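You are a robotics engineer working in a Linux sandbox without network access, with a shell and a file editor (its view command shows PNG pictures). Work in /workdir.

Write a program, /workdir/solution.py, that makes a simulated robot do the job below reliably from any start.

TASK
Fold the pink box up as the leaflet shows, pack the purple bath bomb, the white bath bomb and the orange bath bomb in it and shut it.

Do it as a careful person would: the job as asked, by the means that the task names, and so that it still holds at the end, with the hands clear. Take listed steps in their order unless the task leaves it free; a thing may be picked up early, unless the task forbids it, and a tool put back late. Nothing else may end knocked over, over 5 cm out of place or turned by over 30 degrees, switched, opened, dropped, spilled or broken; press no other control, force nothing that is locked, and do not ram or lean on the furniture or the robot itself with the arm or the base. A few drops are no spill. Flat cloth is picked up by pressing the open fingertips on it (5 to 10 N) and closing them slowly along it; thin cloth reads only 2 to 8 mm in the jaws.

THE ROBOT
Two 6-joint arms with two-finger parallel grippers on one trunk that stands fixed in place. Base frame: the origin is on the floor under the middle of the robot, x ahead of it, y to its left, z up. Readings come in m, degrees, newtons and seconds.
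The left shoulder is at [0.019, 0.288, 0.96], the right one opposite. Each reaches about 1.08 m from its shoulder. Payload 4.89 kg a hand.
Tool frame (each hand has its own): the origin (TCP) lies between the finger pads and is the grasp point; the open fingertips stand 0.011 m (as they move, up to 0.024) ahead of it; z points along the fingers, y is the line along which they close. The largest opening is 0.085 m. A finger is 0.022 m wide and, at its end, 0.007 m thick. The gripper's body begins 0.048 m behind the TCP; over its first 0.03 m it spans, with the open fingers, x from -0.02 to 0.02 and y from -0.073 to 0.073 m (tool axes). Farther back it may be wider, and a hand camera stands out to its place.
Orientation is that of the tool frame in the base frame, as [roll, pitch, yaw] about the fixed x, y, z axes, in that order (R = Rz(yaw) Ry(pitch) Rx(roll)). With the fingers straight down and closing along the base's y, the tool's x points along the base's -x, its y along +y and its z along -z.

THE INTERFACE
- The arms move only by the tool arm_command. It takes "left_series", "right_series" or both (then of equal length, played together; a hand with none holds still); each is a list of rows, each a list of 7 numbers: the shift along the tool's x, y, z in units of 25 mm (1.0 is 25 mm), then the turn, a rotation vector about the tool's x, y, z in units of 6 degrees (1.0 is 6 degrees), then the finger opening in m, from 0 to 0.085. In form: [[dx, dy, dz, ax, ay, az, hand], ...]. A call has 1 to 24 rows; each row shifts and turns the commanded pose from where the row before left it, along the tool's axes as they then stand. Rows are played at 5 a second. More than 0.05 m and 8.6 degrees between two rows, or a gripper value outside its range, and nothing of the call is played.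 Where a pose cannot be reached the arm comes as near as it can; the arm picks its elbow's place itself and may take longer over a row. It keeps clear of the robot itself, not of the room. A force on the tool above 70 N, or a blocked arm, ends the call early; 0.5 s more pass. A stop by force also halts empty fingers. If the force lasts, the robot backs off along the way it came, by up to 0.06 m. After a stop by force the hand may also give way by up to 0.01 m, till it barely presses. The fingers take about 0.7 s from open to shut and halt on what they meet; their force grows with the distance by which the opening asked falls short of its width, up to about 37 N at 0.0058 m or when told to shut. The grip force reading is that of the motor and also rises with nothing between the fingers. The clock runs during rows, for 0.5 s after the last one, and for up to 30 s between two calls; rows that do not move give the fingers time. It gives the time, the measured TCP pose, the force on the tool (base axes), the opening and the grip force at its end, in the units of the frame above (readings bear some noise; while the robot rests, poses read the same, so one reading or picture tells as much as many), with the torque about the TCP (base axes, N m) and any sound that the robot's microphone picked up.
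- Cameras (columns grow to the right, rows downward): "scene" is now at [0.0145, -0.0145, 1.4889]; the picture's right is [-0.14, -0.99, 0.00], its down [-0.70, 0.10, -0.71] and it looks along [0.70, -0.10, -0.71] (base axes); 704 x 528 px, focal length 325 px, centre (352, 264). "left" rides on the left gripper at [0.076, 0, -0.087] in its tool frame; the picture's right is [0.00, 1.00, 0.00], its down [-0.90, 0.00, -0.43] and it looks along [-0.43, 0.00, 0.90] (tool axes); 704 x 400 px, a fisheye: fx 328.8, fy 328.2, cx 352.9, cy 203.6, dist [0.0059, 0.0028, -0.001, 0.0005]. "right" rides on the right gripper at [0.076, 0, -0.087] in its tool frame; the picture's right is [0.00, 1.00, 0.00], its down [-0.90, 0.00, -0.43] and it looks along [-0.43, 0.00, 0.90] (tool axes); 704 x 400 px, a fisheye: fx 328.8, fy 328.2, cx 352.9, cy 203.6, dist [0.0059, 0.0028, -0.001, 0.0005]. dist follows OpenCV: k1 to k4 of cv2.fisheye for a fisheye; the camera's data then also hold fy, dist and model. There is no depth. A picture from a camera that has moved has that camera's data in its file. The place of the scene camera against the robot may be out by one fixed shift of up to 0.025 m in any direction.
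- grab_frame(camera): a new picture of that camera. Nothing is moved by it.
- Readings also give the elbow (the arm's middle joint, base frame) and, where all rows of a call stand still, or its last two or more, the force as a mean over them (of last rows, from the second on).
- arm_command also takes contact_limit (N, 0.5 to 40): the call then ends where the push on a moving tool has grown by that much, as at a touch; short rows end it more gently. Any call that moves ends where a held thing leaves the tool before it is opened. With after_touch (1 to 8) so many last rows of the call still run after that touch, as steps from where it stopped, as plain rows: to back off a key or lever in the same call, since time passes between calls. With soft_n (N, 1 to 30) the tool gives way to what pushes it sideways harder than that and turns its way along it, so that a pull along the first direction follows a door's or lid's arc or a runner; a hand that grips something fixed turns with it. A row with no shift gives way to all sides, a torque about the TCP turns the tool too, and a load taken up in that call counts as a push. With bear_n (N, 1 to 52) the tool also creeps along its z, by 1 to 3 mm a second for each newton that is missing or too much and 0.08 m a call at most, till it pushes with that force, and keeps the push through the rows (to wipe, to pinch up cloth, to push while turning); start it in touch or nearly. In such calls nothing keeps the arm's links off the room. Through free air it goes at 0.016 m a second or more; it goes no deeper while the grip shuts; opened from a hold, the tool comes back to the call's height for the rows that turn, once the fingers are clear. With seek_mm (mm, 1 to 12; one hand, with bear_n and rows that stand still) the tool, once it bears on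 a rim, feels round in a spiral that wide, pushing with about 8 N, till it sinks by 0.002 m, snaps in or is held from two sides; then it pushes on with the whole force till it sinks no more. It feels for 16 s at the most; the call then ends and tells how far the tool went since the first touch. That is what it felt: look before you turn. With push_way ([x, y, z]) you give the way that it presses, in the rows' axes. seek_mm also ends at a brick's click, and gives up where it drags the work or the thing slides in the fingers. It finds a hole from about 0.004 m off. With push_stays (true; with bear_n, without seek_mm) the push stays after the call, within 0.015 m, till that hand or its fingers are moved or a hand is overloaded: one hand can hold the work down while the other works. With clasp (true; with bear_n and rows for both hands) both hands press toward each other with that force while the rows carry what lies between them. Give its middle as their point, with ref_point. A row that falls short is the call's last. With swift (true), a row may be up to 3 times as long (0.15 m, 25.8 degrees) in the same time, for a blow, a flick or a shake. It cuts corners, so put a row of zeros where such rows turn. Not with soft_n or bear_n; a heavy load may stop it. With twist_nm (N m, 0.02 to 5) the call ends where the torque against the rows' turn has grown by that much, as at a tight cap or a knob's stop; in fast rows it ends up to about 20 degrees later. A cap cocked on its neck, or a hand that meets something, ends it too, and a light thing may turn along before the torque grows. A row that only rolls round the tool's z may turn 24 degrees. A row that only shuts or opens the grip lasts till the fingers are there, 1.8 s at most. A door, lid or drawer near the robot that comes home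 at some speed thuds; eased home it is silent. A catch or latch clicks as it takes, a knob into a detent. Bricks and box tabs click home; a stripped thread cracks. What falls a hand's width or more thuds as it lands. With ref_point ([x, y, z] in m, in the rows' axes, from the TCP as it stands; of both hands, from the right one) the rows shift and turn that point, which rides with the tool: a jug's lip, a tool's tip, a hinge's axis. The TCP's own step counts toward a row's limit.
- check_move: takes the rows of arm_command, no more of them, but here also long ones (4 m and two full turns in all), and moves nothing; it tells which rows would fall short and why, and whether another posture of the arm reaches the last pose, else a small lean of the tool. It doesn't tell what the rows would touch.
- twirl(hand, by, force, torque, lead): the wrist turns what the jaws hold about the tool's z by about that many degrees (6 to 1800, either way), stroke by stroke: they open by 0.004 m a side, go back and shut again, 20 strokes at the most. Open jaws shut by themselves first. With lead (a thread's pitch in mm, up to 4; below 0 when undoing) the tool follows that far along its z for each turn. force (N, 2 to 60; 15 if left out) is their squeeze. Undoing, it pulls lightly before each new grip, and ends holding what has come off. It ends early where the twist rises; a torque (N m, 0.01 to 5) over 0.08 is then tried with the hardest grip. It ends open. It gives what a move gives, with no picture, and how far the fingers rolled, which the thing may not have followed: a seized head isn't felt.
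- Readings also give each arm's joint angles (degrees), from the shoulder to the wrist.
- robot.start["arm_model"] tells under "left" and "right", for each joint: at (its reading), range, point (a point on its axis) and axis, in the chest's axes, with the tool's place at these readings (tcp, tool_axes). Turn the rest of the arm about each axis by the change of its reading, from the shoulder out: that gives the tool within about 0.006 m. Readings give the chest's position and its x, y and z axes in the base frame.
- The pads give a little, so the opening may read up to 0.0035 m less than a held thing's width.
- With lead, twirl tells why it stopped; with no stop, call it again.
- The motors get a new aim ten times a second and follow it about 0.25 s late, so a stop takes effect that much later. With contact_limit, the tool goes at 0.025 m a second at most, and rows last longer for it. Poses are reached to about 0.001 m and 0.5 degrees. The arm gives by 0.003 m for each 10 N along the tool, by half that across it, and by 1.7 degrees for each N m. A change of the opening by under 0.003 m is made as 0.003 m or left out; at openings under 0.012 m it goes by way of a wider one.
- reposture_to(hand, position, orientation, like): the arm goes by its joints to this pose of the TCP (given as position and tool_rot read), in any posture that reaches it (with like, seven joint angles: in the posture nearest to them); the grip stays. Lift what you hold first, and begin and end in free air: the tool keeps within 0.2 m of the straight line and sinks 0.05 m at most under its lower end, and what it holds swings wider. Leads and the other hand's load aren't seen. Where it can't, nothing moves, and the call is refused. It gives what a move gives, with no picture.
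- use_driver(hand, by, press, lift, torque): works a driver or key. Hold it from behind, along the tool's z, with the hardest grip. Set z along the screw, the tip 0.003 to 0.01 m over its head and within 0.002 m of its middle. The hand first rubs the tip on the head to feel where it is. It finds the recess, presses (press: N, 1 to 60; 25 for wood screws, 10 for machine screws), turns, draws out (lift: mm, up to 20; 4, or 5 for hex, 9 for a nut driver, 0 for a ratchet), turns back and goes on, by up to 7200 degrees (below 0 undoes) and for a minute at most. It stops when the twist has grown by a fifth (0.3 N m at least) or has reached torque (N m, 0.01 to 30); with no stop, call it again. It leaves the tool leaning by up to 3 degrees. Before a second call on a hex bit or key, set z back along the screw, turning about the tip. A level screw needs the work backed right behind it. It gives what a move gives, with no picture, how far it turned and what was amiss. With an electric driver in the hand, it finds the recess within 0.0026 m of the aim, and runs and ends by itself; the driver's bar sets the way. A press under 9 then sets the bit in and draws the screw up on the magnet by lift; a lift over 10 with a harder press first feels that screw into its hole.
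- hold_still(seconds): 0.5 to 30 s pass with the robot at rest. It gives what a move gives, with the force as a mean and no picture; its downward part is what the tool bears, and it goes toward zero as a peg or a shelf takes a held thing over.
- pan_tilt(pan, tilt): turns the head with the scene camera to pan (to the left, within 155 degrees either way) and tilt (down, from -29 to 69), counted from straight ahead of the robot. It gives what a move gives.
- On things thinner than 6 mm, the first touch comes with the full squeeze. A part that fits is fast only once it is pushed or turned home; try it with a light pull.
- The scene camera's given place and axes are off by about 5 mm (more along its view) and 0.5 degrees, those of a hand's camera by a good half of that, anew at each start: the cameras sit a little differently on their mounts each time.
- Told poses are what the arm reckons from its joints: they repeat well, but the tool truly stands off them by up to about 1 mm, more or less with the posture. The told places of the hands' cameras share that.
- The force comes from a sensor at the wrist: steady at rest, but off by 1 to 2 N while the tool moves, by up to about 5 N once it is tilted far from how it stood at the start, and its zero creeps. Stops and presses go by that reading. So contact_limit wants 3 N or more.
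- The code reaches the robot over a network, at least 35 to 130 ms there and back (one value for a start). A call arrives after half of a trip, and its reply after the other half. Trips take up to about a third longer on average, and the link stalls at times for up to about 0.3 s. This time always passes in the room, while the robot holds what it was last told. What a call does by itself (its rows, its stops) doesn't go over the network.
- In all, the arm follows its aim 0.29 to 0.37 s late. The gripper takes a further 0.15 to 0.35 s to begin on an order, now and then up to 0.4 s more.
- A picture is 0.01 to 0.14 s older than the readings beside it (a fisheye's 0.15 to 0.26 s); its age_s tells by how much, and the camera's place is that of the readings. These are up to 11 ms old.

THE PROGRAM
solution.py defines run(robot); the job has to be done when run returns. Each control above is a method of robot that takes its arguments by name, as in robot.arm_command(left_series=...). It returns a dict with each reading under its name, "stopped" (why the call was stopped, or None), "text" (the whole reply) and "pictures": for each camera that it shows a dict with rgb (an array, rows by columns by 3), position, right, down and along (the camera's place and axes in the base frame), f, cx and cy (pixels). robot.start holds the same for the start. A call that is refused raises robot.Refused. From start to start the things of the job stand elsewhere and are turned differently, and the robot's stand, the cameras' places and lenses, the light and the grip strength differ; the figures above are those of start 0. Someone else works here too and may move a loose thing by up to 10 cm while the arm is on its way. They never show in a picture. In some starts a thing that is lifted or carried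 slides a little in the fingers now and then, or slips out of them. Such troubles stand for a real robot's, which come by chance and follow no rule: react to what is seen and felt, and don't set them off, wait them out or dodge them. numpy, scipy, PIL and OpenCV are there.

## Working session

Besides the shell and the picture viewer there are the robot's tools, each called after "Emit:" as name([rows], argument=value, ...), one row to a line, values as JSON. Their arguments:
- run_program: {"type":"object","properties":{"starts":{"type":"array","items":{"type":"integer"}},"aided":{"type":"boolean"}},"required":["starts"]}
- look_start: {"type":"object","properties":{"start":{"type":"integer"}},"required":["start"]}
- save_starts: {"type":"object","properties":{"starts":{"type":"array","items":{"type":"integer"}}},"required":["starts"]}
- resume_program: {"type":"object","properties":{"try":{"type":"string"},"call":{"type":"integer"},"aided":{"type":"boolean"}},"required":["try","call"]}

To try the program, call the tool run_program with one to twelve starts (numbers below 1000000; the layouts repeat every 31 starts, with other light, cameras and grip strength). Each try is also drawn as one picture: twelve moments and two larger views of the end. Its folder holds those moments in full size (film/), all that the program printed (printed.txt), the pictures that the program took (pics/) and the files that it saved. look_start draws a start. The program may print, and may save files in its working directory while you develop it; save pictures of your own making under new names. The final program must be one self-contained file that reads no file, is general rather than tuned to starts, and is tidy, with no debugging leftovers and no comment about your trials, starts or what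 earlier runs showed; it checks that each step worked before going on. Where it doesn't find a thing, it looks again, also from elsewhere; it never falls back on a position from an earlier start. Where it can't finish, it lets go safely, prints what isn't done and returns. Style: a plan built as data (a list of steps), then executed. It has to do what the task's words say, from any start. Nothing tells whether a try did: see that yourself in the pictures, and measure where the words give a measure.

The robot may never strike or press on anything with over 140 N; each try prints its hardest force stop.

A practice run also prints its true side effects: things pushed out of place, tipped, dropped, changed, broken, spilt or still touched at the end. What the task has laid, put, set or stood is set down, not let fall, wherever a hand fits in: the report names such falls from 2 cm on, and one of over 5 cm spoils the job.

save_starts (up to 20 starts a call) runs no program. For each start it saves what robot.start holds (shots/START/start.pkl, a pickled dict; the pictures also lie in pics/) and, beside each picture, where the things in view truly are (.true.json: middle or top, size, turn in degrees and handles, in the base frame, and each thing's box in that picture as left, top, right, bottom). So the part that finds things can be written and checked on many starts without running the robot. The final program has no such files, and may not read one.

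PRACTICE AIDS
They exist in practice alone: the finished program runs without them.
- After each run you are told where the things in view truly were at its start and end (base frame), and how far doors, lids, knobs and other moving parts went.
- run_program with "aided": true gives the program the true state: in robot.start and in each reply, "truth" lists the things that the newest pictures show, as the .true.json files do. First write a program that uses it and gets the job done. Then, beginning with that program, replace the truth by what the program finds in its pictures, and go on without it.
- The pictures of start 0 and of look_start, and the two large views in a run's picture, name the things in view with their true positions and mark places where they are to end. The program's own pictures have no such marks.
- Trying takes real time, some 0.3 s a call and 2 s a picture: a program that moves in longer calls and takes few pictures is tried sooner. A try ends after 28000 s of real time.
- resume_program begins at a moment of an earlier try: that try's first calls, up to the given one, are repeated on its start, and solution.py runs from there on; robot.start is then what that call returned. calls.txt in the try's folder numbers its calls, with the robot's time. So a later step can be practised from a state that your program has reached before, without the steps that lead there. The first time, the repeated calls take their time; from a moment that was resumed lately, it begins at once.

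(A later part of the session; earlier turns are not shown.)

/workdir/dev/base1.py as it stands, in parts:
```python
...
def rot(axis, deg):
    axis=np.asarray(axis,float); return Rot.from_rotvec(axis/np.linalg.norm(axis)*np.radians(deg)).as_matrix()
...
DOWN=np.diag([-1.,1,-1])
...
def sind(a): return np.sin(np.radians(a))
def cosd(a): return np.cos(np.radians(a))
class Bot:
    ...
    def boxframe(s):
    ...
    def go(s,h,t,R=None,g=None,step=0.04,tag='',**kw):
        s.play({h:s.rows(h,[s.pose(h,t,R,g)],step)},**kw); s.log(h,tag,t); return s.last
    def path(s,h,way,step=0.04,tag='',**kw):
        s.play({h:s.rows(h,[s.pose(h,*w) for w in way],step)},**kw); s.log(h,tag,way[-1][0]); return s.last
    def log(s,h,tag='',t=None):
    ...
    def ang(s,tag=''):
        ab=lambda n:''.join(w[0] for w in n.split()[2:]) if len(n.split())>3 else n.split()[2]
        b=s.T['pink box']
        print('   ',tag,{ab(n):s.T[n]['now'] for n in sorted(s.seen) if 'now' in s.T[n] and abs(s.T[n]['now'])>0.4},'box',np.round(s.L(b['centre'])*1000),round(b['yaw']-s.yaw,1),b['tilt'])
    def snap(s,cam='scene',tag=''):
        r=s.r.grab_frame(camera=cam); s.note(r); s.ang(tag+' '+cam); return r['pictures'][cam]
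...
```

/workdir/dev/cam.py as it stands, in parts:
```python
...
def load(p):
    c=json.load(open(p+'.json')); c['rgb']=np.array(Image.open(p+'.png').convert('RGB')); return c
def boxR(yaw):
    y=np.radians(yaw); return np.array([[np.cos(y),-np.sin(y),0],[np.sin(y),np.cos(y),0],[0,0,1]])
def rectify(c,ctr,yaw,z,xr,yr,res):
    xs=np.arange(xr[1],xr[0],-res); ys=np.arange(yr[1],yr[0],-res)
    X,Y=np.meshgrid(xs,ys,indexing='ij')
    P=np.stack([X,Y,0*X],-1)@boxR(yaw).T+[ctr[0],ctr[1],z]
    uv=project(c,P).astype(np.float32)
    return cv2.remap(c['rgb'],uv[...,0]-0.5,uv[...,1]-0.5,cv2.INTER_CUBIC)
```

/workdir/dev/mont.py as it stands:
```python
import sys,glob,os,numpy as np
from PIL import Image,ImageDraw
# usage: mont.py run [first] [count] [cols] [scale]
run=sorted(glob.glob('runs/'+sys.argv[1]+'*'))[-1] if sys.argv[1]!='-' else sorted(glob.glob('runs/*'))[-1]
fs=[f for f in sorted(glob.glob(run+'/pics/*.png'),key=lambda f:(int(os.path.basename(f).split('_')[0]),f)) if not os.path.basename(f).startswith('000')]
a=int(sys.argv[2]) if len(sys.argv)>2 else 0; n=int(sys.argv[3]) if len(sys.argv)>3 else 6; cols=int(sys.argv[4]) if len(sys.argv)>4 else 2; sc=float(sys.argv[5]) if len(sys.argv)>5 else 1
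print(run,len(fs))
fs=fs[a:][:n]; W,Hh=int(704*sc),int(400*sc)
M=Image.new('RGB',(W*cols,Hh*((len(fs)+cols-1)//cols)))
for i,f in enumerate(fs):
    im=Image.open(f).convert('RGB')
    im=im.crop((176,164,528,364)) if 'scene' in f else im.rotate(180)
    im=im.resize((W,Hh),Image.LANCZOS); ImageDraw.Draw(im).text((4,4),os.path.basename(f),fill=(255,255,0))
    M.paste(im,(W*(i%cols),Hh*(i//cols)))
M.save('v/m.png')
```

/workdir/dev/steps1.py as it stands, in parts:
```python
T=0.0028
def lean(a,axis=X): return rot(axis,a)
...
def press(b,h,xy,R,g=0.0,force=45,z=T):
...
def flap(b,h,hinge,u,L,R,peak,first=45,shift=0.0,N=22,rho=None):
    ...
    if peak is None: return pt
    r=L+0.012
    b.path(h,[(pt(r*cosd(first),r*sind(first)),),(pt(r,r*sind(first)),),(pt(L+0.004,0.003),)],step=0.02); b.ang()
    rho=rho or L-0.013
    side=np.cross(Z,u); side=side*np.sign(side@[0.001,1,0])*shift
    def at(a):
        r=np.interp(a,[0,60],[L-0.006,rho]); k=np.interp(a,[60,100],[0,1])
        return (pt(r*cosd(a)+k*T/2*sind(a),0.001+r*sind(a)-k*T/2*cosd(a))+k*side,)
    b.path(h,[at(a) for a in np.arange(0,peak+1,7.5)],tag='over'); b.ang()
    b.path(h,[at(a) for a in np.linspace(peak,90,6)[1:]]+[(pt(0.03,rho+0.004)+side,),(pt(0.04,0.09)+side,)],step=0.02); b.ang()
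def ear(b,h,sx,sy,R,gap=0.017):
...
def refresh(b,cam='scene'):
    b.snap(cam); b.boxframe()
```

```bash
cd /workdir; ./lg
```

```text
146s r tip[-0.5 -181.3 7.4] err[-0.5 0. 0.4] F[0.6 -1. -0.1] g0.0 
 {fw:2.6, iw:34.8, lbe:83.9, lfe:84.1, ls:69.9, rbe:86.3, rfe:84.0, rs:71.1, wt:4.3} box [0. 1. 1.] -0.1 0
147s up15 r tip[-0.3 -175.3 18.5] err[-0.3 0.6 -0.8] F[0.7 -1.2 -0.6] g0.0 
 {fw:8.8, iw:35.7, lbe:83.9, lfe:84.1, ls:69.9, rbe:86.3, rfe:84.0, rs:71.1, wt:5.2} box [0. 1. 1.] -0.1 0
149s up30 r tip[-0.1 -164.7 38.5] err[-0.1 0. -0.1] F[-0.1 -1.3 -1.4] g0.0 
 {fw:16.6, iw:41.1, lbe:83.9, lfe:84.1, ls:69.9, rbe:86.3, rfe:84.0, rs:71.1, wt:7.6} box [0. 1. 1.] -0.1 0
150s up45 r tip[-0.1 -149.7 53.7] err[-0.1 -0.3 0.1] F[0.1 -2.2 -0.7] g0.0 
 {fw:29.0, iw:43.7, lbe:83.9, lfe:84.1, ls:69.9, rbe:86.3, rfe:84.0, rs:71.1, wt:8.6} box [0. 1. 1.] -0.1 0
152s up60 r tip[0.2 -133.2 66.3] err[0.2 -0.4 0. ] F[0.8 -2.3 -0.6] g0.0 
 {fw:43.4, iw:41.7, lbe:83.9, lfe:84.1, ls:69.9, rbe:86.3, rfe:84.0, rs:71.1, wt:8.4} box [0. 1. 1.] -0.1 0
154s up75 r tip[-0.3 -123. 70.3] err[-0.3 -0.4 0.3] F[1. -2.3 0.3] g19.6 
 {fw:58.2, iw:41.2, lbe:83.9, lfe:84.1, ls:69.9, rbe:86.3, rfe:84.0, rs:71.1, wt:8.0} box [0. 1. 1.] -0.1 0
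155s up90 r tip[-0.2 -111. 69.1] err[-0.2 -0. 0.6] F[-0.5 -1.9 1.8] g40.4 
 {fw:73.7, iw:41.3, lbe:83.9, lfe:84.1, ls:69.9, rbe:86.3, rfe:84.0, rs:71.1, wt:8.0} box [0. 1. 1.] -0.1 0
157s up100 r tip[-0. -101.9 67.2] err[-0. -0.3 1.9] F[-0. -1.8 2.3] g50.8 
 {fw:83.7, iw:41.1, lbe:83.9, lfe:87.1, ls:69.8, rbe:86.3, rfe:87.2, rs:70.8, wt:7.4} box [0. 1. 1.] -0.1 0
 right {fw:83.7, iw:41.1, lbe:83.9, lfe:87.1, ls:69.8, rbe:86.3, rfe:87.2, rs:70.8, wt:7.4} box [0. 1. 1.] -0.1 0
159s roll r tip[0.1 -87. 63.2] err[0.1 -0.4 1.7] F[1.1 -2. 3.5] g50.4 
 {fw:94.6, iw:41.4, lbe:83.9, lfe:103.3, ls:70.3, rbe:86.3, rfe:104.0, rs:71.2, wt:8.0} box [0. 1. 1.] -0.1 0
0.8
160s roll r tip[0.1 -76.7 56.5] err[0.1 -0. 3. ] F[-1. -2.1 6.8] g52.0 
 {fw:97.0, iw:51.5, lbe:83.9, lfe:112.5, ls:71.2, rbe:86.3, rfe:114.1, rs:70.1, wt:12.7} box [0. 1. 1.] -0.1 0
1.7
162s roll r tip[0.2 -68.3 54.1] err[0.2 1. 10. ] F[-1.2 0.7 17.3] g53.2 dR1.2
 {fw:97.1, iw:56.0, lbe:83.9, lfe:114.5, ls:72.0, rbe:86.3, rfe:115.9, rs:71.0, wt:13.1} box [0. 1. 1.] -0.1 0
7.2
164s roll r tip[0.5 -69.7 37.2] err[0.5 0.1 7.8] F[2.2 1. 6.5] g62.0 
 {fw:80.8, iw:70.6, lbe:83.9, lfe:93.3, ls:71.4, rbe:86.3, rfe:95.1, rs:70.4, wt:12.0} box [0. 1. 1.] -0.1 0
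2.4
166s roll r tip[0.3 -75.6 30. ] err[0.3 -0.2 11.3] F[0.9 0.1 6.2] g73.2 
 {fw:82.9, iw:71.2, lbe:83.9, lfe:96.6, ls:71.7, rbe:86.3, rfe:98.4, rs:70.7, wt:11.4} box [0. -0. 1.] -0.1 0
1.3
167s roll r tip[0.3 -77.6 31.4] err[0.3 1.9 14.4] F[0.9 2.3 8.5] g73.6 
 {fw:84.7, iw:72.0, lbe:83.9, lfe:99.4, ls:72.0, rbe:86.3, rfe:101.3, rs:71.1, wt:10.9} box [0. -0. 1.] -0.1 0
1.9
169s roll r tip[0.5 -80.5 31.3] err[0.5 2. 14.3] F[2. 2.6 8.9] g73.6 
 {fw:83.6, iw:73.0, lbe:83.9, lfe:98.1, ls:72.2, rbe:86.3, rfe:100.0, rs:71.3, wt:10.7} box [0. -0. 1.] -0.1 0
1.9
175s roll r tip[0.2 -81.6 30.2] err[0.2 1.4 13.2] F[2. 1.6 6.8] g73.6 
 {fw:82.6, iw:75.1, lbe:83.9, lfe:97.4, ls:72.8, rbe:86.3, rfe:99.5, rs:71.9, wt:10.7} box [0. -0. 1.] -0.1 0
1.8
 right {fw:82.6, iw:75.1, lbe:83.9, lfe:97.4, ls:72.8, rbe:86.3, rfe:99.5, rs:71.9, wt:10.7} box [0. -0. 1.] -0.1 0
183s r tip[-0.8 -83.2 100.5] err[-0.8 -0.2 0.5] F[-0.2 -0.7 0. ] g32.4 
 {fw:57.1, iw:44.5, lbe:83.9, lfe:84.2, ls:71.7, rbe:86.3, rfe:84.1, rs:72.4, wt:1.5} box [0. -0. 1.] -0.1 0
 right {fw:53.8, iw:43.9, lbe:83.9, lfe:84.2, ls:71.7, rbe:86.3, rfe:84.1, rs:72.4, wt:1.5} box [0. -0. 1.] -0.1 0
```

```bash
cd /workdir; python3 dev/mont.py 017 -3 3 2 1
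```

```text
runs/017_start1 4
```

View /workdir/v/m.png

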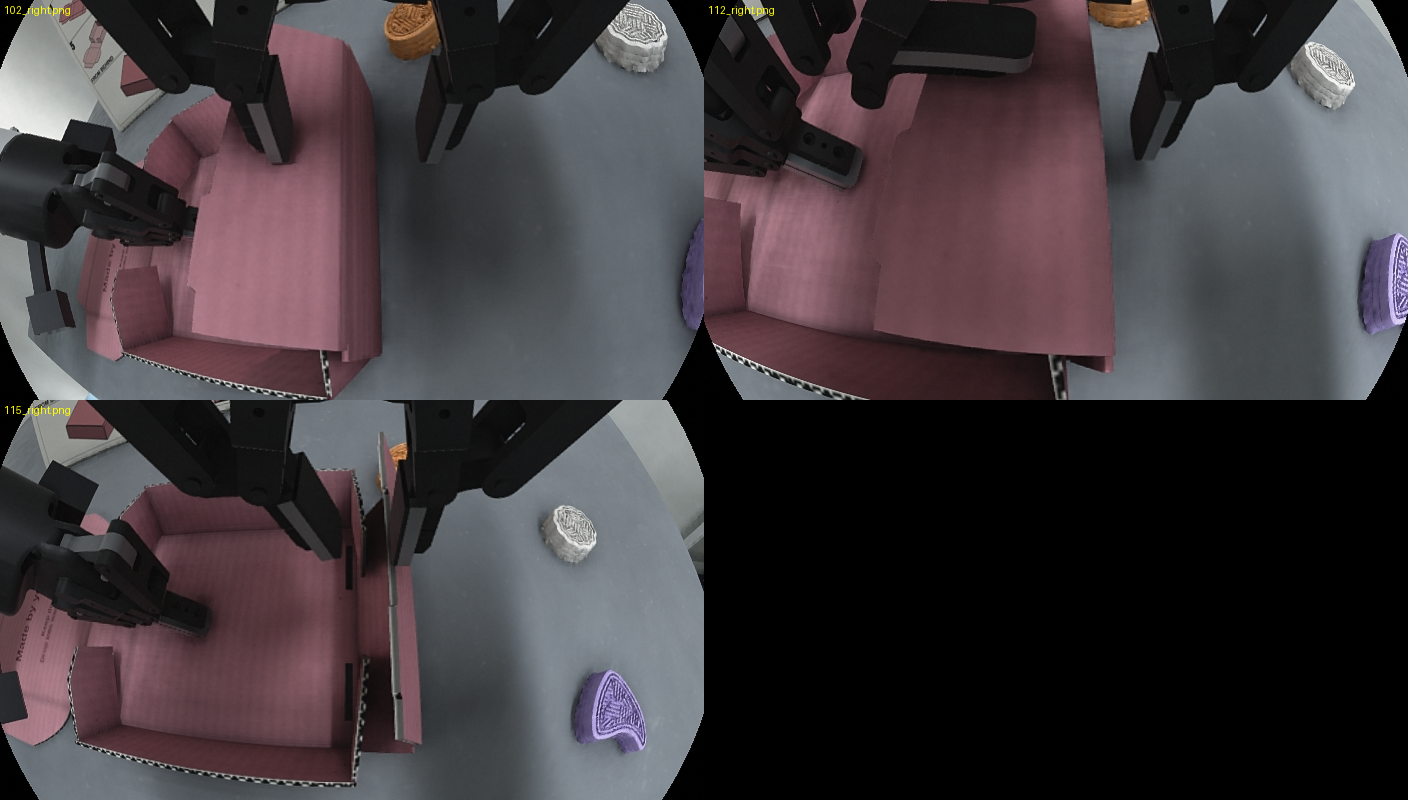

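```bash
cd /workdir; python3 - <<'E'
s=open('dev/steps1.py').read()
s=s.replace("""    b.path(h,[at(a) for a in np.arange(0,peak+1,7.5)],tag='over'); b.ang()
""","""    b.path(h,[at(a) for a in np.arange(0,143,7.5)],tag='over'); b.ang()
    for a in np.arange(150,peak+1,5): b.path(h,[at(a)],tag=f'over{a}'); b.ang()
""")
open('dev/steps1.py','w').write(s)
E
./mk dev/base1.py dev/steps1.py dev/steps2.py <<'E'
def run(robot):
    b=Bot(robot); b.boxframe(); refresh(b)
    press(b,'right',(0,-0.0),lean(40)@DOWN)
    RL=lean(-15)@DOWN
    flap(b,'left',(-0.0815,0.01),(-1,0),0.0512,RL,175,shift=0.02); b.boxframe()
    flap(b,'left',(0.0815,0.01),(1,0),0.0512,RL,180,shift=0.02); refresh(b); b.snap('left')
E
```

```text
(no output)
```

Emit:
run_program(starts=[1], aided=true)

```text
start 1: the program ran to its end; ended at 60 s after 35 calls; force stops 0; side effects: kueh box is still touched; picture: runs/018_start1/film.png
truly, at the start (base frame, m): pink box middle [0.752, -0.011, 0.741], turned 1.0 degrees; purple bath bomb middle [0.678, -0.289, 0.75], turned 148.0 degrees; pink box inside top [0.752, -0.009, 0.743], turned 1.0 degrees; white bath bomb middle [0.838, -0.285, 0.751], turned -41.0 degrees; orange bath bomb middle [0.955, -0.172, 0.75], turned 141.0 degrees; pink box left back ear middle [0.643, 0.099, 0.741], turned to 0.0 degrees (shut 90.0, open 0.0); pink box left side middle [0.645, -0.013, 0.741], turned to -0.0 degrees (shut 90.0, open 0.0); pink box left lid wing middle [0.652, 0.21, 0.741], turned to 0.0 degrees (shut 90.0, open 0.0); pink box back wall middle [0.75, 0.101, 0.741], turned to -0.0 degrees (shut 90.0, open 0.0); pink box lid middle [0.749, 0.208, 0.741], turned to 0.0 degrees (shut 90.0, open 0.0); pink box left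 front ear middle [0.647, -0.125, 0.741], turned to -0.0 degrees (shut 90.0, open 0.0); pink box inner wall middle [0.755, -0.181, 0.741], turned to -0.0 degrees (shut 90.0, open 0.0); pink box lid flap middle [0.747, 0.311, 0.741], turned to 0.0 degrees (shut 90.0, open 0.0); pink box wall top middle [0.754, -0.152, 0.741], turned to -0.0 degrees (shut 90.0, open 0.0); pink box front wall middle [0.754, -0.123, 0.741], turned to -0.0 degrees (shut 90.0, open 0.0); pink box right back ear middle [0.857, 0.102, 0.741], turned to 0.0 degrees (shut 90.0, open 0.0)
truly, at the end (base frame, m): pink box middle [0.752, -0.011, 0.741], turned 1.0 degrees; purple bath bomb middle [0.678, -0.289, 0.75], turned 148.0 degrees; pink box inside top [0.752, -0.01, 0.743], turned 1.0 degrees; white bath bomb middle [0.838, -0.285, 0.751], turned -41.0 degrees; orange bath bomb middle [0.955, -0.172, 0.75], turned 141.0 degrees; pink box right side middle [0.833, -0.01, 0.767], turned to 90.4 degrees (shut 90.0, open 0.0); pink box front wall middle [0.754, -0.124, 0.741], turned to 0.0 degrees (shut 90.0, open 0.0); pink box left side middle [0.645, -0.013, 0.742], turned to 0.3 degrees (shut 90.0, open 0.0); pink box right back ear middle [0.848, 0.097, 0.767], turned to -36.5 degrees (shut 90.0, open 0.0); pink box wall top middle [0.755, -0.152, 0.742], turned to -0.0 degrees (shut 90.0, open 0.0); pink box back wall middle [0.75, 0.101, 0.741], turned to 0.2 degrees (shut 90.0, open 0.0); pink box right front ear middle [0.853, -0.116, 0.767], turned to -36.5 degrees (shut 90.0, open 0.0); pink box left front ear middle [0.647, -0.126, 0.742], turned to 0.0 degrees (shut 90.0, open 0.0); pink box inner wall middle [0.755, -0.181, 0.742], turned to -0.0 degrees (shut 90.0, open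 0.0); pink box left back ear middle [0.643, 0.098, 0.742], turned to 0.1 degrees (shut 90.0, open 0.0); pink box right lid wing middle [0.844, 0.213, 0.742], turned to 0.0 degrees (shut 90.0, open 0.0)
truly, parts that move: pink box left back ear turns from 90 (shut) to 0 (open) degrees: 0 at the start, 0 to 0.1 on the way, 0.1 at the end; pink box left side turns from 90 (shut) to 0 (open) degrees: -0 at the start, -0 to 0.5 on the way, 0.3 at the end; pink box left lid wing turns from 90 (shut) to 0 (open) degrees: 0 at the start, 0 to 0 on the way, 0 at the end; pink box back wall turns from 90 (shut) to 0 (open) degrees: -0 at the start, -0 to 0.2 on the way, 0.2 at the end; pink box lid turns from 90 (shut) to 0 (open) degrees: 0 at the start, -0.1 to 0 on the way, -0.1 at the end; pink box left front ear turns from 90 (shut) to 0 (open) degrees: -0 at the start, -0 to -0 on the way, 0 at the end; pink box inner wall turns from 90 (shut) to 0 (open) degrees: -0 at the start, -0 to -0 on the way, -0 at the end; pink box lid flap turns from 90 (shut) to 0 (open) degrees: 0 at the start, 0 to 0 on the way, 0 at the end
```

```bash
cd /workdir; ./lg
```

```text
 scene {} box [-0. -0. 1.] 0.2 0
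3s r tip[-0.3 -0. 97.5] err[-0.3 -0. 0.2] F[0.5 -0.5 -0.3] g0.0 
4s r tip[-0.3 0.3 11.4] err[-0.3 0.3 0.1] F[0.4 -0.5 0.4] g0.0 
6s press r tip[-0.5 0. 5.7] err[-0.5 0. 17.3] F[-10.5 -2.2 38.7] g0.0 
8s press r tip[-0.4 0. 5.7] err[2.8 0.5 20.3] F[-2.9 1.2 43.2] g0.0 dR1.3
11s l tip[-149.5 4. 91.9] err[0.2 0.8 0.1] F[1.1 -1. 0.9] g0.0 
12s l tip[-149.3 3.7 6.5] err[0.4 0.5 0.7] F[-0. -1. -0.1] g0.0 
14s edge l tip[-141.5 3.3 2.4] err[-6.6 0. -0.3] F[-18.9 1. 3.9] g0.0 dR1.4
15s edge l tip[-140.6 3.3 2.3] err[-7.4 0.1 -0.4] F[-21.4 -1.1 4.6] g0.0 dR1.4
 {} box [2. -0. 1.] 0.2 0
18s arc l tip[-120. 3.9 33.8] err[0.4 0.6 0.1] F[0.4 -0.4 0.2] g0.0 
 {ls:0.5} box [2. -0. 1.] 0.2 0
18s holder r tip[1.7 -0.3 5.7] F[4. 1.1 41.5] g0.0 
20s l tip[-145. 4. 5.4] err[1.1 0.8 0.6] F[-0. -0.5 1.1] g0.0 
 {ls:0.5} box [2. -0. 1.] 0.2 0
25s over l tip[-61. 24.1 27.8] err[0.5 0.8 0.6] F[0.2 -0.9 0.8] g0.0 
 {} box [2. -0. 1.] 0.2 0
26s over150 l tip[-58.8 23.5 23.6] err[-0.2 0.3 0.4] F[-0.2 -1. 0.9] g0.0 
 {} box [2. -0. 1.] 0.2 0
28s over155 l tip[-57. 24.1 20.4] err[-0.1 0.9 0.1] F[-0.1 -0.7 0.3] g0.0 
 {} box [2. -0. 1.] 0.2 0
29s over160 l tip[-55.8 23.5 17.8] err[-0.3 0.3 0.6] F[0.1 -0.1 0.9] g0.0 
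 {} box [2. -0. 1.] 0.2 0
30s over165 l tip[-55.1 23.6 14.5] err[-0.7 0.3 0.4] F[0.8 -0.1 0.7] g0.0 
 {} box [2. -0. 1.] 0.2 0
31s over170 l tip[-54.2 23.6 11. ] err[-0.7 0.3 0.1] F[0.5 -0.3 0.9] g0.0 
 {} box [2. -0. 1.] 0.2 0
32s over175 l tip[-53.3 24.2 8. ] err[-0.3 0.9 0.4] F[-0. -0.7 0.5] g0.0 
 {} box [2. -0. 1.] 0.2 0
34s l tip[-131.1 23.3 92. ] err[-0.2 0.1 0.2] F[-0. -0.3 0.5] g0.0 
 {} box [2. -0. 1.] 0.2 0
37s l tip[148.1 3.6 92.2] err[-1.6 0.4 0.3] F[0.7 -0.5 0.4] g0.0 
38s l tip[148.9 3.8 6.4] err[-0.8 0.5 0.6] F[-0.2 -0.3 0.8] g0.0 
41s edge l tip[141.5 5.2 1.3] err[6.6 2. 3. ] F[20.3 -2.7 0.4] g0.0 dR1.2
 {} box [-2. 0. 1.] 0.3 0
43s arc l tip[126.5 5.4 36.8] err[4.7 2.1 7. ] F[14.5 -1.9 8. ] g0.0 dR1.0
 {rs:44.8} box [-2. 0. 1.] 0.3 0
43s holder r tip[-2.9 -0.1 5.7] F[-3.4 0.2 43.2] g0.0 
45s l tip[145.7 4.2 6.1] err[-0.8 1. 1.3] F[0.4 -1. 0.6] g0.0 
 {rs:17.9} box [-2. 0. 1.] 0.3 0
50s over l tip[62.2 24. 31. ] err[0.3 0.7 3.8] F[4.5 -2.3 4.7] g0.0 
 {rbe:-1.4, rfe:-1.4, rs:135.4} box [-2. 0. 1.] 0.3 0
51s over150 l tip[60.3 23.9 29.2] err[1.3 0.7 6.1] F[4.5 -1.6 8.4] g0.0 
 {rbe:-7.8, rfe:-7.8, rs:139.0} box [-2. 0. 1.] 0.3 0
52s over155 l tip[58.7 23.9 27.3] err[1.4 0.7 7.1] F[5.7 -2.3 9.7] g0.0 
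 {rbe:-15.4, rfe:-15.4, rs:142.4} box [-2. 0. 1.] 0.3 0
53s over160 l tip[57.4 23.8 25.8] err[1.4 0.6 8.6] F[5.1 -1.8 12.3] g0.0 
 {rbe:-22.0, rfe:-22.0, rs:144.8} box [-2. 0. 1.] 0.3 0
54s over165 l tip[56.3 24. 24. ] err[1.5 0.7 10. ] F[3.6 -1.7 16.5] g0.0 
 {rbe:-29.6, rfe:-29.6, rs:147.7} box [-2. 0. 1.] 0.3 0
55s over170 l tip[55.1 23.9 21.6] err[1. 0.6 10.8] F[2. -1.1 16.7] g0.0 
 {rbe:-44.0, rfe:-44.1, rs:151.4} box [-2. 0. 1.] 0.3 0
56s over175 l tip[52.7 23.9 16.7] err[-0.8 0.7 9.2] F[-1.1 -0.2 14.9] g0.0 
 {rbe:-71.3, rfe:-71.4, rs:159.1} box [-2. 0. 1.] 0.3 0
57s over180 l tip[52.9 23.8 15.7] err[-0.3 0.6 11.5] F[-1.5 0.5 19.1] g0.0 
 {rbe:-75.8, rfe:-75.8, rs:160.4} box [-2. 0. 1.] 0.3 0
60s l tip[130.4 24.1 93.1] err[-1. 0.9 1.3] F[0.2 -0.8 0.3] g0.0 
 {rbe:-36.5, rfe:-36.5, rs:90.4} box [-2. 0. 1.] 0.3 0
 scene {rbe:-36.5, rfe:-36.5, rs:90.4} box [-2. 0. 1.] 0.3 0
 left {rbe:-36.5, rfe:-36.5, rs:90.4} box [0. 0. 1.] -0.2 0
```

```bash
cd /workdir; cat >> dev/steps2.py <<'E'
def flap2(b,h,hinge,u,L,R,peak,N=16,first=45,fine=False):
    hinge=np.array([*hinge,0.0]); u=np.array([*u,0.0])
    pt=lambda a,z: hinge+u*(a+0.007)+Z*z
    b.go(h,pt(L+0.006,0.09),R,0.0)
    b.path(h,[(pt(L+0.006,0.02),),(pt(L+0.006,0.004),)])
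    f0=b.BR.T@np.array(b.last[h+'_contact_force'])
    rad=b.p[h]-np.array([0.06,0.42 if h=='left' else -0.42,0]); rad[2]=0; rad=b.BR.T@rad/np.linalg.norm(rad)
    z0=-0.0012-0.00012*N*max(0,u@rad)
    r=L-N*0.0004
    b.path(h,[(pt(L+0.005,-0.001),),(pt(r,z0),)],step=0.003,tag='edge')
    for i in range(3):
        n=(b.BR.T@np.array(b.last[h+'_contact_force'])-f0)@u
        if n>N-2: break
        r-=min(0.006,(N-n)*0.00055)
        b.go(h,pt(r,z0),step=0.003,tag='edge')
    way=[(pt((r-np.interp(a,[0,20],[0,0.002]))*cosd(a),z0+(r-np.interp(a,[0,20],[0,0.002]))*sind(a)),) for a in np.arange(5,first+1,5)]
    if fine:
        for w in way: b.path(h,[w],tag='arc'); b.ang()
    else: b.path(h,way,tag='arc'); b.ang()
    if peak is None: return pt
    r=L+0.008
    b.path(h,[(pt(r*cosd(first),r*sind(first)),),(pt(r,r*sind(first)-0.01),),(pt(L+0.002,0.006),)],step=0.02); b.ang()
    rho=L-0.009
    def at(a):
        r=np.interp(a,[0,60],[L-0.006,rho]); k=np.interp(a,[60,100],[0,1])
        return (pt(r*cosd(a)+k*T/2*sind(a),0.001+r*sind(a)-k*T/2*cosd(a)),)
    b.path(h,[at(a) for a in np.arange(7.5,143,7.5)],tag='over'); b.ang()
    for a in np.arange(150,peak+1,5): b.path(h,[at(a)],tag=f'over{a}'); b.ang()
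    b.path(h,[at(a) for a in np.linspace(peak,90,6)[1:]]+[(pt(0.02,rho+0.004),),(pt(0.03,0.09),)],step=0.02); b.ang()
def ear2(b,h,sx,sy,R,gap=0.017,a0=-45):
    def pt(xa,dy,z,g): return (np.array([sx*(xa+g/2),sy*(0.083+dy),z]),R,g)
    g=0.06; z=0.019; r=0.042
    cor=lambda a: pt(0.0815+0.0015*cosd(a)-r*sind(a)+0.011,r*cosd(a)+0.011+0.0015*sind(a),z,g)
    b.go(h,*pt(0.145,0.035,0.10,g))
    b.go(h,*pt(0.145,0.035,z,g))
    b.path(h,[cor(a) for a in range(a0,91,15)],step=0.008,tag='ear1'); b.ang()
    b.path(h,[pt(0.052,-0.005,z,g),pt(0.054,-0.02,z+0.003,g)],step=0.006,tag='ear2'); b.ang()
    z+=0.003
    b.path(h,[pt(0.054,-0.02,z,k) for k in (0.05,0.04)]+[pt(0.086-k,-0.02,z,k) for k in np.linspace(0.032,gap,4)]+[pt(0.086-gap,-0.02,z,gap)]*3,tag='ear3'); b.ang()
    b.path(h,[pt(0.054,-0.02,z,g)]*3+[pt(0.052,-0.0,z,g),pt(0.055,0.025,z+0.005,g),pt(0.06,0.035,0.10,g)],step=0.015,tag='out'); b.ang()
E
./mk dev/base1.py dev/steps1.py dev/steps2.py <<'E'
def run(robot):
    b=Bot(robot); b.boxframe(); refresh(b)
    press(b,'right',(0,-0.01),lean(40)@DOWN)
    RL=rot(Z,-90)@DOWN
    flap2(b,'left',(-0.0815,0.04),(-1,0),0.0512,RL,175,fine=True); b.boxframe()
    flap2(b,'left',(0.0815,0.04),(1,0),0.0512,RL,175,fine=True); refresh(b)
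    ear2(b,'left',1,1,RL); b.boxframe()
    ear2(b,'left',-1,1,RL); b.snap('left')
E
```

```text
(no output)
```

Emit:
run_program(starts=[1], aided=true)

```text
start 1: the program ran to its end; ended at 107 s after 65 calls; force stops 0; side effects: kueh box is still touched; picture: runs/019_start1/film.png
truly, at the start (base frame, m): pink box middle [0.752, -0.011, 0.741], turned 1.0 degrees; purple bath bomb middle [0.678, -0.289, 0.75], turned 148.0 degrees; pink box inside top [0.752, -0.009, 0.743], turned 1.0 degrees; white bath bomb middle [0.838, -0.285, 0.751], turned -41.0 degrees; orange bath bomb middle [0.955, -0.172, 0.75], turned 141.0 degrees; pink box left back ear middle [0.643, 0.099, 0.741], turned to 0.0 degrees (shut 90.0, open 0.0); pink box left side middle [0.645, -0.013, 0.741], turned to -0.0 degrees (shut 90.0, open 0.0); pink box left lid wing middle [0.652, 0.21, 0.741], turned to 0.0 degrees (shut 90.0, open 0.0); pink box back wall middle [0.75, 0.101, 0.741], turned to -0.0 degrees (shut 90.0, open 0.0); pink box lid middle [0.749, 0.208, 0.741], turned to 0.0 degrees (shut 90.0, open 0.0); pink box left front ear middle [0.647, -0.125, 0.741], turned to -0.0 degrees (shut 90.0, open 0.0); pink box inner wall middle [0.755, -0.181, 0.741], turned to -0.0 degrees (shut 90.0, open 0.0); pink box lid flap middle [0.747, 0.311, 0.741], turned to 0.0 degrees (shut 90.0, open 0.0); pink box wall top middle [0.754, -0.152, 0.741], turned to -0.0 degrees (shut 90.0, open 0.0); pink box front wall middle [0.754, -0.123, 0.741], turned to -0.0 degrees (shut 90.0, open 0.0); pink box right back ear middle [0.857, 0.102, 0.741], turned to 0.0 degrees (shut 90.0, open 0.0)
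truly, at the end (base frame, m): pink box middle [0.754, -0.012, 0.741], turned 0.0 degrees; purple bath bomb middle [0.678, -0.289, 0.75], turned 148.0 degrees; pink box inside top [0.754, -0.01, 0.743], turned 0.0 degrees; pink box left side middle [0.669, -0.012, 0.767], turned to 82.0 degrees (shut 90.0, open 0.0); pink box front wall middle [0.754, -0.124, 0.742], turned to 0.0 degrees (shut 90.0, open 0.0); pink box left back ear middle [0.697, 0.07, 0.771], turned to 92.9 degrees (shut 90.0, open 0.0); pink box right side middle [0.861, -0.012, 0.742], turned to 0.1 degrees (shut 90.0, open 0.0); pink box wall top middle [0.754, -0.153, 0.742], turned to -0.0 degrees (shut 90.0, open 0.0); pink box left front ear middle [0.652, -0.119, 0.764], turned to -35.6 degrees (shut 90.0, open 0.0); pink box back wall middle [0.754, 0.1, 0.741], turned to 0.1 degrees (shut 90.0, open 0.0); pink box inner wall middle [0.755, -0.182, 0.742], turned to -0.0 degrees (shut 90.0, open 0.0); pink box left lid wing middle [0.657, 0.21, 0.742], turned to 0.0 degrees (shut 90.0, open 0.0); pink box right back ear middle [0.861, 0.1, 0.742], turned to 0.1 degrees (shut 90.0, open 0.0); pink box lid middle [0.754, 0.207, 0.742], turned to -0.1 degrees (shut 90.0, open 0.0); pink box right lid wing middle [0.851, 0.211, 0.742], turned to -0.0 degrees (shut 90.0, open 0.0); pink box lid flap middle [0.754, 0.31, 0.742], turned to 0.0 degrees (shut 90.0, open 0.0)
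truly, parts that move: pink box left back ear turns from 90 (shut) to 0 (open) degrees: 0 at the start, -75.5 to 172 on the way, 92.9 at the end; pink box left side turns from 90 (shut) to 0 (open) degrees: -0 at the start, -0 to 160.4 on the way, 82 at the end; pink box left lid wing turns from 90 (shut) to 0 (open) degrees: 0 at the start, 0 to 0 on the way, 0 at the end; pink box back wall turns from 90 (shut) to 0 (open) degrees: -0 at the start, -0 to 0.2 on the way, 0.1 at the end; pink box lid turns from 90 (shut) to 0 (open) degrees: 0 at the start, -0.1 to 0 on the way, -0.1 at the end; pink box left front ear turns from 90 (shut) to 0 (open) degrees: -0 at the start, -75.5 to -0 on the way, -35.6 at the end; pink box inner wall turns from 90 (shut) to 0 (open) degrees: -0 at the start, -0 to -0 on the way, -0 at the end; pink box lid flap turns from 90 (shut) to 0 (open) degrees: 0 at the start, 0 to 0 on the way, 0 at the end
```

```bash
cd /workdir; cat > lg <<'E'
#!/bin/bash
cat $(ls -d runs/* | tail -1)/log.txt | sed "s/'//g; s/\[ */[/g; s/  */ /g; s/: /:/g; s/, / /g; s/ *\]/]/g" | awk '/^ /{printf "%s",$0; next}{printf "\n%s",$0}' | cut -c1-${1:-220}
E
./lg
```

```text
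 scene {} box [-0. -0. 1.] 0.2 0
3s r tip[-0.8 -10. 97.1] err[-0.8 0. -0.2] F[0.3 -0.5 -0.2] g0.0 
4s r tip[-0.2 -9.6 11.5] err[-0.2 0.4 0.2] F[0.4 -0.6 0.6] g0.0 
6s press r tip[-0.3 -9.8 5.7] err[-0.3 0.2 17.3] F[-9.7 -1.6 37.] g0.0 dR0.8
8s press r tip[-0.2 -9.8 5.7] err[2.8 0.5 21.2] F[-2. 1.7 43.6] g0.0 dR1.4
12s l tip[-145.7 40.3 90.5] err[0. 0.3 0.5] F[1. 0.4 0.7] g0.0 
13s l tip[-145.5 40. 4.2] err[0.2 -0. 0.2] F[0.2 1.1 1.] g0.0 
15s edge l tip[-136.9 39.8 -0.2] err[-3.6 -0.2 1.] F[-11.3 0.9 3.7] g0.0 
16s edge l tip[-136.1 40. -0.1] err[-5.3 -0. 1.1] F[-15.8 1.7 4.8] g0.0 
17s arc l tip[-135.2 40.2 0.6] err[-5. 0.2 -1.9] F[-14.7 1.7 -0.2] g0.0 dR0.8 {ls:1.0} box [1. -0. 1.] 0.2 0
18s arc l tip[-134.8 40.3 4.1] err[-5.6 0.3 -1.9] F[-14.7 4.4 0.1] g0.0 dR0.9 {ls:5.0} box [1. -0. 1.] 0.2 0
19s arc l tip[-133.6 40.1 7.6] err[-5.7 0.1 -1.8] F[-15.7 3.6 0.] g0.0 dR0.9 {ls:8.9} box [2. -0. 1.] -0.8 0
20s arc l tip[-132.7 40.4 10.7] err[-6.3 0.4 -1.9] F[-17. 4.2 0.5] g0.0 dR1.0 {ls:12.7} box [2. -0. 1.] -0.8 0
21s arc l tip[-131.7 40.4 13.8] err[-6.6 0.4 -2.1] F[-16.9 3.8 0.1] g0.0 dR1.0 {ls:16.2} box [2. -0. 1.] -0.8 0
22s arc l tip[-130.1 40.5 18.1] err[-6.6 0.5 -0.9] F[-17. 3.8 2.1] g0.0 dR1.0 {ls:21.4} box [2. -1. 1.] -0.8 0
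23s arc l tip[-127.8 40.5 22.1] err[-6.2 0.5 0.1] F[-19.2 5. 5.3] g0.0 dR1.0 {ls:26.6} box [2. -1. 1.] -0.8 0
24s arc l tip[-125.6 40.4 25.6] err[-6.2 0.4 0.8] F[-17.7 5.2 6.8] g0.0 dR1.0 {ls:31.4} box [3. -1. 1.] -0.8 0
25s arc l tip[-123. 40.6 29.3] err[-6. 0.6 2.] F[-17.8 5.2 8.5] g0.0 dR1.0 {ls:36.5} box [3. -1. 1.] -0.8 0
27s l tip[-140.8 39.5 6.5] err[0.9 -0.5 0.5] F[0.6 1. 0.4] g0.0  {ls:12.8} box [3. -1. 1.] -0.8 0
32s over l tip[-54. 39.5 32.3] err[1.8 -0.5 4.5] F[0.8 -0.5 6.7] g0.0  {lbe:-0.6 lfe:-0.6 ls:134.7} box [3. -1. 1.] -0.8 0
33s over150 l tip[-51.3 39.2 29.] err[1.3 -0.8 5.7] F[-1.6 0.9 10.3] g0.0  {lbe:-8.5 lfe:-8.5 ls:139.5} box [3. -1. 1.] -0.8 0
34s over155 l tip[-49.4 39.3 26.5] err[1.5 -0.7 6.4] F[-3.6 -0.6 11.5] g0.0  {lbe:-17.3 lfe:-17.3 ls:143.0} box [3. -1. 1.] -0.8 0
35s over160 l tip[-48.2 39.3 24.3] err[1.1 -0.7 7.5] F[-3. 2.1 14.1] g0.0  {lbe:-25.1 lfe:-25.1 ls:146.0} box [3. -1. 1.] -0.8 0
36s over165 l tip[-46.7 39.1 22.4] err[1.4 -0.9 9.1] F[-2.5 1.7 16.7] g0.0  {lbe:-36.2 lfe:-36.2 ls:149.5} box [3. -1. 1.] -0.8 0
37s over170 l tip[-44.3 39. 17.4] err[2.9 -1. 7.7] F[2.4 0.3 12.6] g0.0 dR0.8 {lbe:-64.8 lfe:-64.8 ls:157.5} box [3. -1. 1.] -0.8 0
38s over175 l tip[-43.8 39.1 15.4] err[2.8 -0.9 9.3] F[0. 1.1 18.] g0.0 dR0.8 {lbe:-75.5 lfe:-75.5 ls:160.4} box [3. -1. 1.] -0.8 0
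40s l tip[-117.5 39.9 90.3] err[1. -0.1 0.3] F[0.6 0.3 -0.1] g0.0  {lbe:-35.7 lfe:-35.7 ls:89.0} box [3. -1. 1.] -0.8 0
43s l tip[133.3 40.2 90.2] err[-12.4 0.2 0.2] F[0.8 0.2 0.9] g0.0 left hand out of reach approached as far as the arm can:row 7 (row 7:joint 3 at its end (1 is at the shoulder); short by 0.013 m and 0.0 degrees)
44s l tip[133.6 39.8 4.8] err[-12.1 -0.2 0.8] F[0.3 0.3 0.1] g0.0 
47s edge l tip[124.3 40.1 2.5] err[-9. 0.1 5.4] F[4.1 0.6 8.1] g0.0 dR0.8
48s edge l tip[118.7 40.3 2.5] err[-8.6 0.3 5.4] F[4.5 0.8 7.1] g0.0 dR0.8
49s edge l tip[112.2 40.3 2.6] err[-9.1 0.3 5.5] F[4.5 0.6 7.7] g0.0 dR0.8
50s edge l tip[106.4 40.3 2.6] err[-8.9 0.3 5.5] F[4.5 0.2 7.4] g0.0 dR0.8
51s arc l tip[105.5 40.2 2.6] err[-9.2 0.2 3.2] F[2.8 1. 5.] g0.0  {lbe:-35.7 lfe:-35.7 ls:89.0} box [-1. -0. 1.] -0.2 0
52s arc l tip[103.3 40.7 2.6] err[-10.6 0.7 1.] F[1.6 -0.2 2.7] g0.0  {lbe:-35.7 lfe:-35.7 ls:89.0} box [-1. -0. 1.] -0.2 0
53s arc l tip[100.9 39.6 3.1] err[-12. -0.4 -0.5] F[0.6 0.3 0.5] g0.0  {lbe:-35.7 lfe:-35.7 ls:89.0} box [-1. -0. 1.] -0.2 0
54s arc l tip[100.3 39.7 6.] err[-11.5 -0.3 0.4] F[0.1 0.4 0.4] g0.0  {lbe:-35.7 lfe:-35.7 ls:89.0} box [-1. -0. 1.] -0.2 0
55s arc l tip[99.4 40. 7.8] err[-11.5 0. 0.2] F[1. 0.8 0.] g0.0  {lbe:-35.7 lfe:-35.7 ls:89.0} box [-1. -0. 1.] -0.2 0
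56s arc l tip[98.6 40.1 9.2] err[-11.4 0.1 -0.3] F[0.4 0.4 0.2] g0.0  {lbe:-35.7 lfe:-35.7 ls:89.0} box [-1. -0. 1.] -0.2 0
57s arc l tip[97.6 40.1 11.3] err[-11.3 0.1 -0.] F[0.5 0.2 0.3] g0.0  {lbe:-35.7 lfe:-35.7 ls:89.0} box [-1. -0. 1.] -0.2 0
58s arc l tip[96.1 40.2 13.2] err[-11.4 0.2 0.2] F[0.3 0.6 -0.3] g0.0  {lbe:-35.7 lfe:-35.7 ls:89.0} box [-1. -0. 1.] -0.2 0
59s arc l tip[94.3 40.3 15.] err[-11.8 0.3 0.4] F[0.8 0.1 0.4] g0.0  {lbe:-35.7 lfe:-35.7 ls:89.0} box [-1. -0. 1.] -0.2 0
61s l tip[129.9 40.4 6.4] err[-11.8 0.4 0.4] F[0.5 0.3 0.9] g0.0  {lbe:-35.7 lfe:-35.7 ls:89.0} box [-1. -0. 1.] -0.2 0
66s over l tip[44.1 40.2 27.9] err[-11.8 0.2 0.1] F[0.8 0.1 0.2] g0.0  {lbe:-35.7 lfe:-35.7 ls:89.0} box [-1. -0. 1.] -0.2 0
67s over150 l tip[40.9 39.9 23.2] err[-11.7 -0.1 -0.1] F[0.7 0.3 0.6] g0.0  {lbe:-35.7 lfe:-35.7 ls:89.0} box [-1. -0. 1.] -0.2 0
68s over155 l tip[39.2 40.1 19.9] err[-11.6 0.1 -0.2] F[0. 1.1 0.4] g0.0  {lbe:-35.7 lfe:-35.7 ls:89.0} box [-1. -0. 1.] -0.2 0
69s over160 l tip[37.3 40. 16.4] err[-12. -0. -0.4] F[0.7 0.3 0.1] g0.0  {lbe:-35.7 lfe:-35.7 ls:89.0} box [-1. -0. 1.] -0.2 0
70s over165 l tip[36.8 40.2 13.6] err[-11.4 0.2 0.3] F[0.8 0.9 0.2] g0.0  {lbe:-35.7 lfe:-35.7 ls:89.0} box [-1. -0. 1.] -0.2 0
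71s over170 l tip[35.9 40.3 9.8] err[-11.3 0.3 0.1] F[0.9 0.2 0.] g0.0  {lbe:-35.7 lfe:-35.7 ls:89.0} box [-1. -0. 1.] -0.2 0
72s over175 l tip[35.3 40.3 6.4] err[-11.3 0.3 0.3] F[0.3 0.4 0.4] g0.0  {lbe:-35.7 lfe:-35.7 ls:89.0} box [-1. -0. 1.] -0.2 0
75s l tip[106.6 40.2 89.6] err[-11.9 0.2 -0.4] F[0. 0.4 0.4] g0.0  {lbe:-35.7 lfe:-35.7 ls:89.0} box [-1. -0. 1.] -0.2 0 scene {lbe:-35.7 lfe:-35.7 ls:89.0} box [-1. -0. 1.] -0.2 0
76s l tip[163. 118.1 100.2] err[-12. 0.1 0.2] F[0.8 1.1 -0.4] g60.0 
78s l tip[163.3 118.2 19.4] err[-11.7 0.2 0.4] F[1.2 0.8 0.4] g60.0 
83s ear1 l tip[68.6 95.2 18.5] err[-11.9 -0.3 -0.5] F[0.2 1. 0.8] g60.0  {lfe:-35.7 ls:89.0} box [-0. -0. 1.] -0.2 0
85s ear2 l tip[72.3 62.7 21.8] err[-11.7 -0.3 -0.2] F[0.2 0.8 1.1] g60.0  {lbe:-35.6 lfe:-35.6 ls:89.0} box [-0. -0. 1.] -0.2 0
87s ear3 l tip[66.3 63.1 21.6] err[-11.2 0.1 -0.4] F[0. 0.4 0.2] g17.2  {lbe:-35.6 lfe:-35.6 ls:89.0} box [-0. -0. 1.] -0.2 0
90s out l tip[77.7 118.3 99.4] err[-12.3 0.3 -0.6] F[0.2 0.9 -0.6] g60.4  {lbe:-35.6 lfe:-35.6 ls:89.0} box [-0. -0. 1.] -0.2 0
93s l tip[-186.7 118.7 98.6] err[-11.7 0.7 -1.4] F[1. 1.1 -0.1] g60.4 
94s l tip[-186.2 118.2 17.4] err[-11.2 0.2 -1.6] F[0.7 0.9 0.6] g60.4 
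99s ear1 l tip[-91.9 96.1 18.] err[-11.4 0.6 -1.] F[1.4 2.3 0.5] g60.8  {lbe:89.4 lfe:-35.6 ls:89.5} box [-0. 0. 1.] -0.0 0
101s ear2 l tip[-95.1 62.9 21.5] err[-11.1 -0.1 -0.5] F[0.4 2.1 0.3] g60.8  {lbe:150.9 lfe:-35.6 ls:82.8} box [-0. 0. 1.] -0.0 0
104s ear3 l tip[-88.1 63.2 21.] err[-10.6 0.2 -1.] F[4.7 0.8 -0.6] g18.0  {lbe:172.0 lfe:-35.6 ls:81.9} box [-0. 0. 1.] -0.0 0
107s out l tip[-101.4 118.7 98.6] err[-11.4 0.7 -1.4] F[0.2 1. 0.5] g59.6  {lbe:92.9 lfe:-35.6 ls:82.0} box [-0. 0. 1.] -0.0 0 left {lbe:92.9 lfe:-35.6 ls:82.0} box [-0. 0. 1.] -0.0 0
```

```bash
cd /workdir; ls shots/0/pics; cat > dev/maps.py <<'E'
import sys,json,glob,numpy as np,cv2
sys.path.insert(0,'dev'); from cam import *
from PIL import Image
res=0.004; xr=(0.35,1.45); yr=(-0.6,0.8)
def px(p): return (int((yr[1]-p[1])/res),int((xr[1]-p[0])/res))
ims=[]
for s in range(31):
    f=glob.glob(f'shots/{s}/pics/*scene.png')[0][:-4]
    c=load(f); t=json.load(open(f+'.true.json')); t=t.get('things',t) if isinstance(t,dict) else t
    T={k['name']:k for k in t}
    im=rectify(c,(0,0),0,0.74,xr,yr,res).copy()
    for sy,col in((1,(255,255,0)),(-1,(0,255,255))):
        cv2.circle(im,px((0.06,0.42*sy)),int(0.91/res),col,1)
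    b=T['pink box']; R=boxR(b['yaw'])[:2,:2]
    out=np.array([(-.133,-.14),(-.08,-.14),(-.08,-.19),(.08,-.19),(.08,-.14),(.133,-.14),(.133,.14),(.12,.29),(.07,.343),(-.07,.343),(-.12,.29),(-.133,.14)])@R.T+b['centre'][:2]
    cv2.polylines(im,[np.array([px(p) for p in out])],True,(255,0,255),1)
    for n,k in T.items():
        if 'bomb' in n and 'centre' in k and not n.startswith('goal'): cv2.circle(im,px(k['centre']),7,(255,0,0),1)
    cv2.putText(im,f"{s} {b['yaw']:.0f}",(4,16),0,0.55,(0,255,0),2)
    ims.append(im)
ims.append(ims[-1]*0)
for k in range(2):
    Image.fromarray(np.vstack([np.hstack(ims[16*k+4*r:16*k+4*r+4]) for r in range(4)])).save(f'v/map{k}.png')
E
python3 dev/maps.py
```

```text
000_left.json
000_left.png
000_left.true.json
000_right.json
000_right.png
000_right.true.json
000_scene.json
000_scene.png
000_scene.true.json
```

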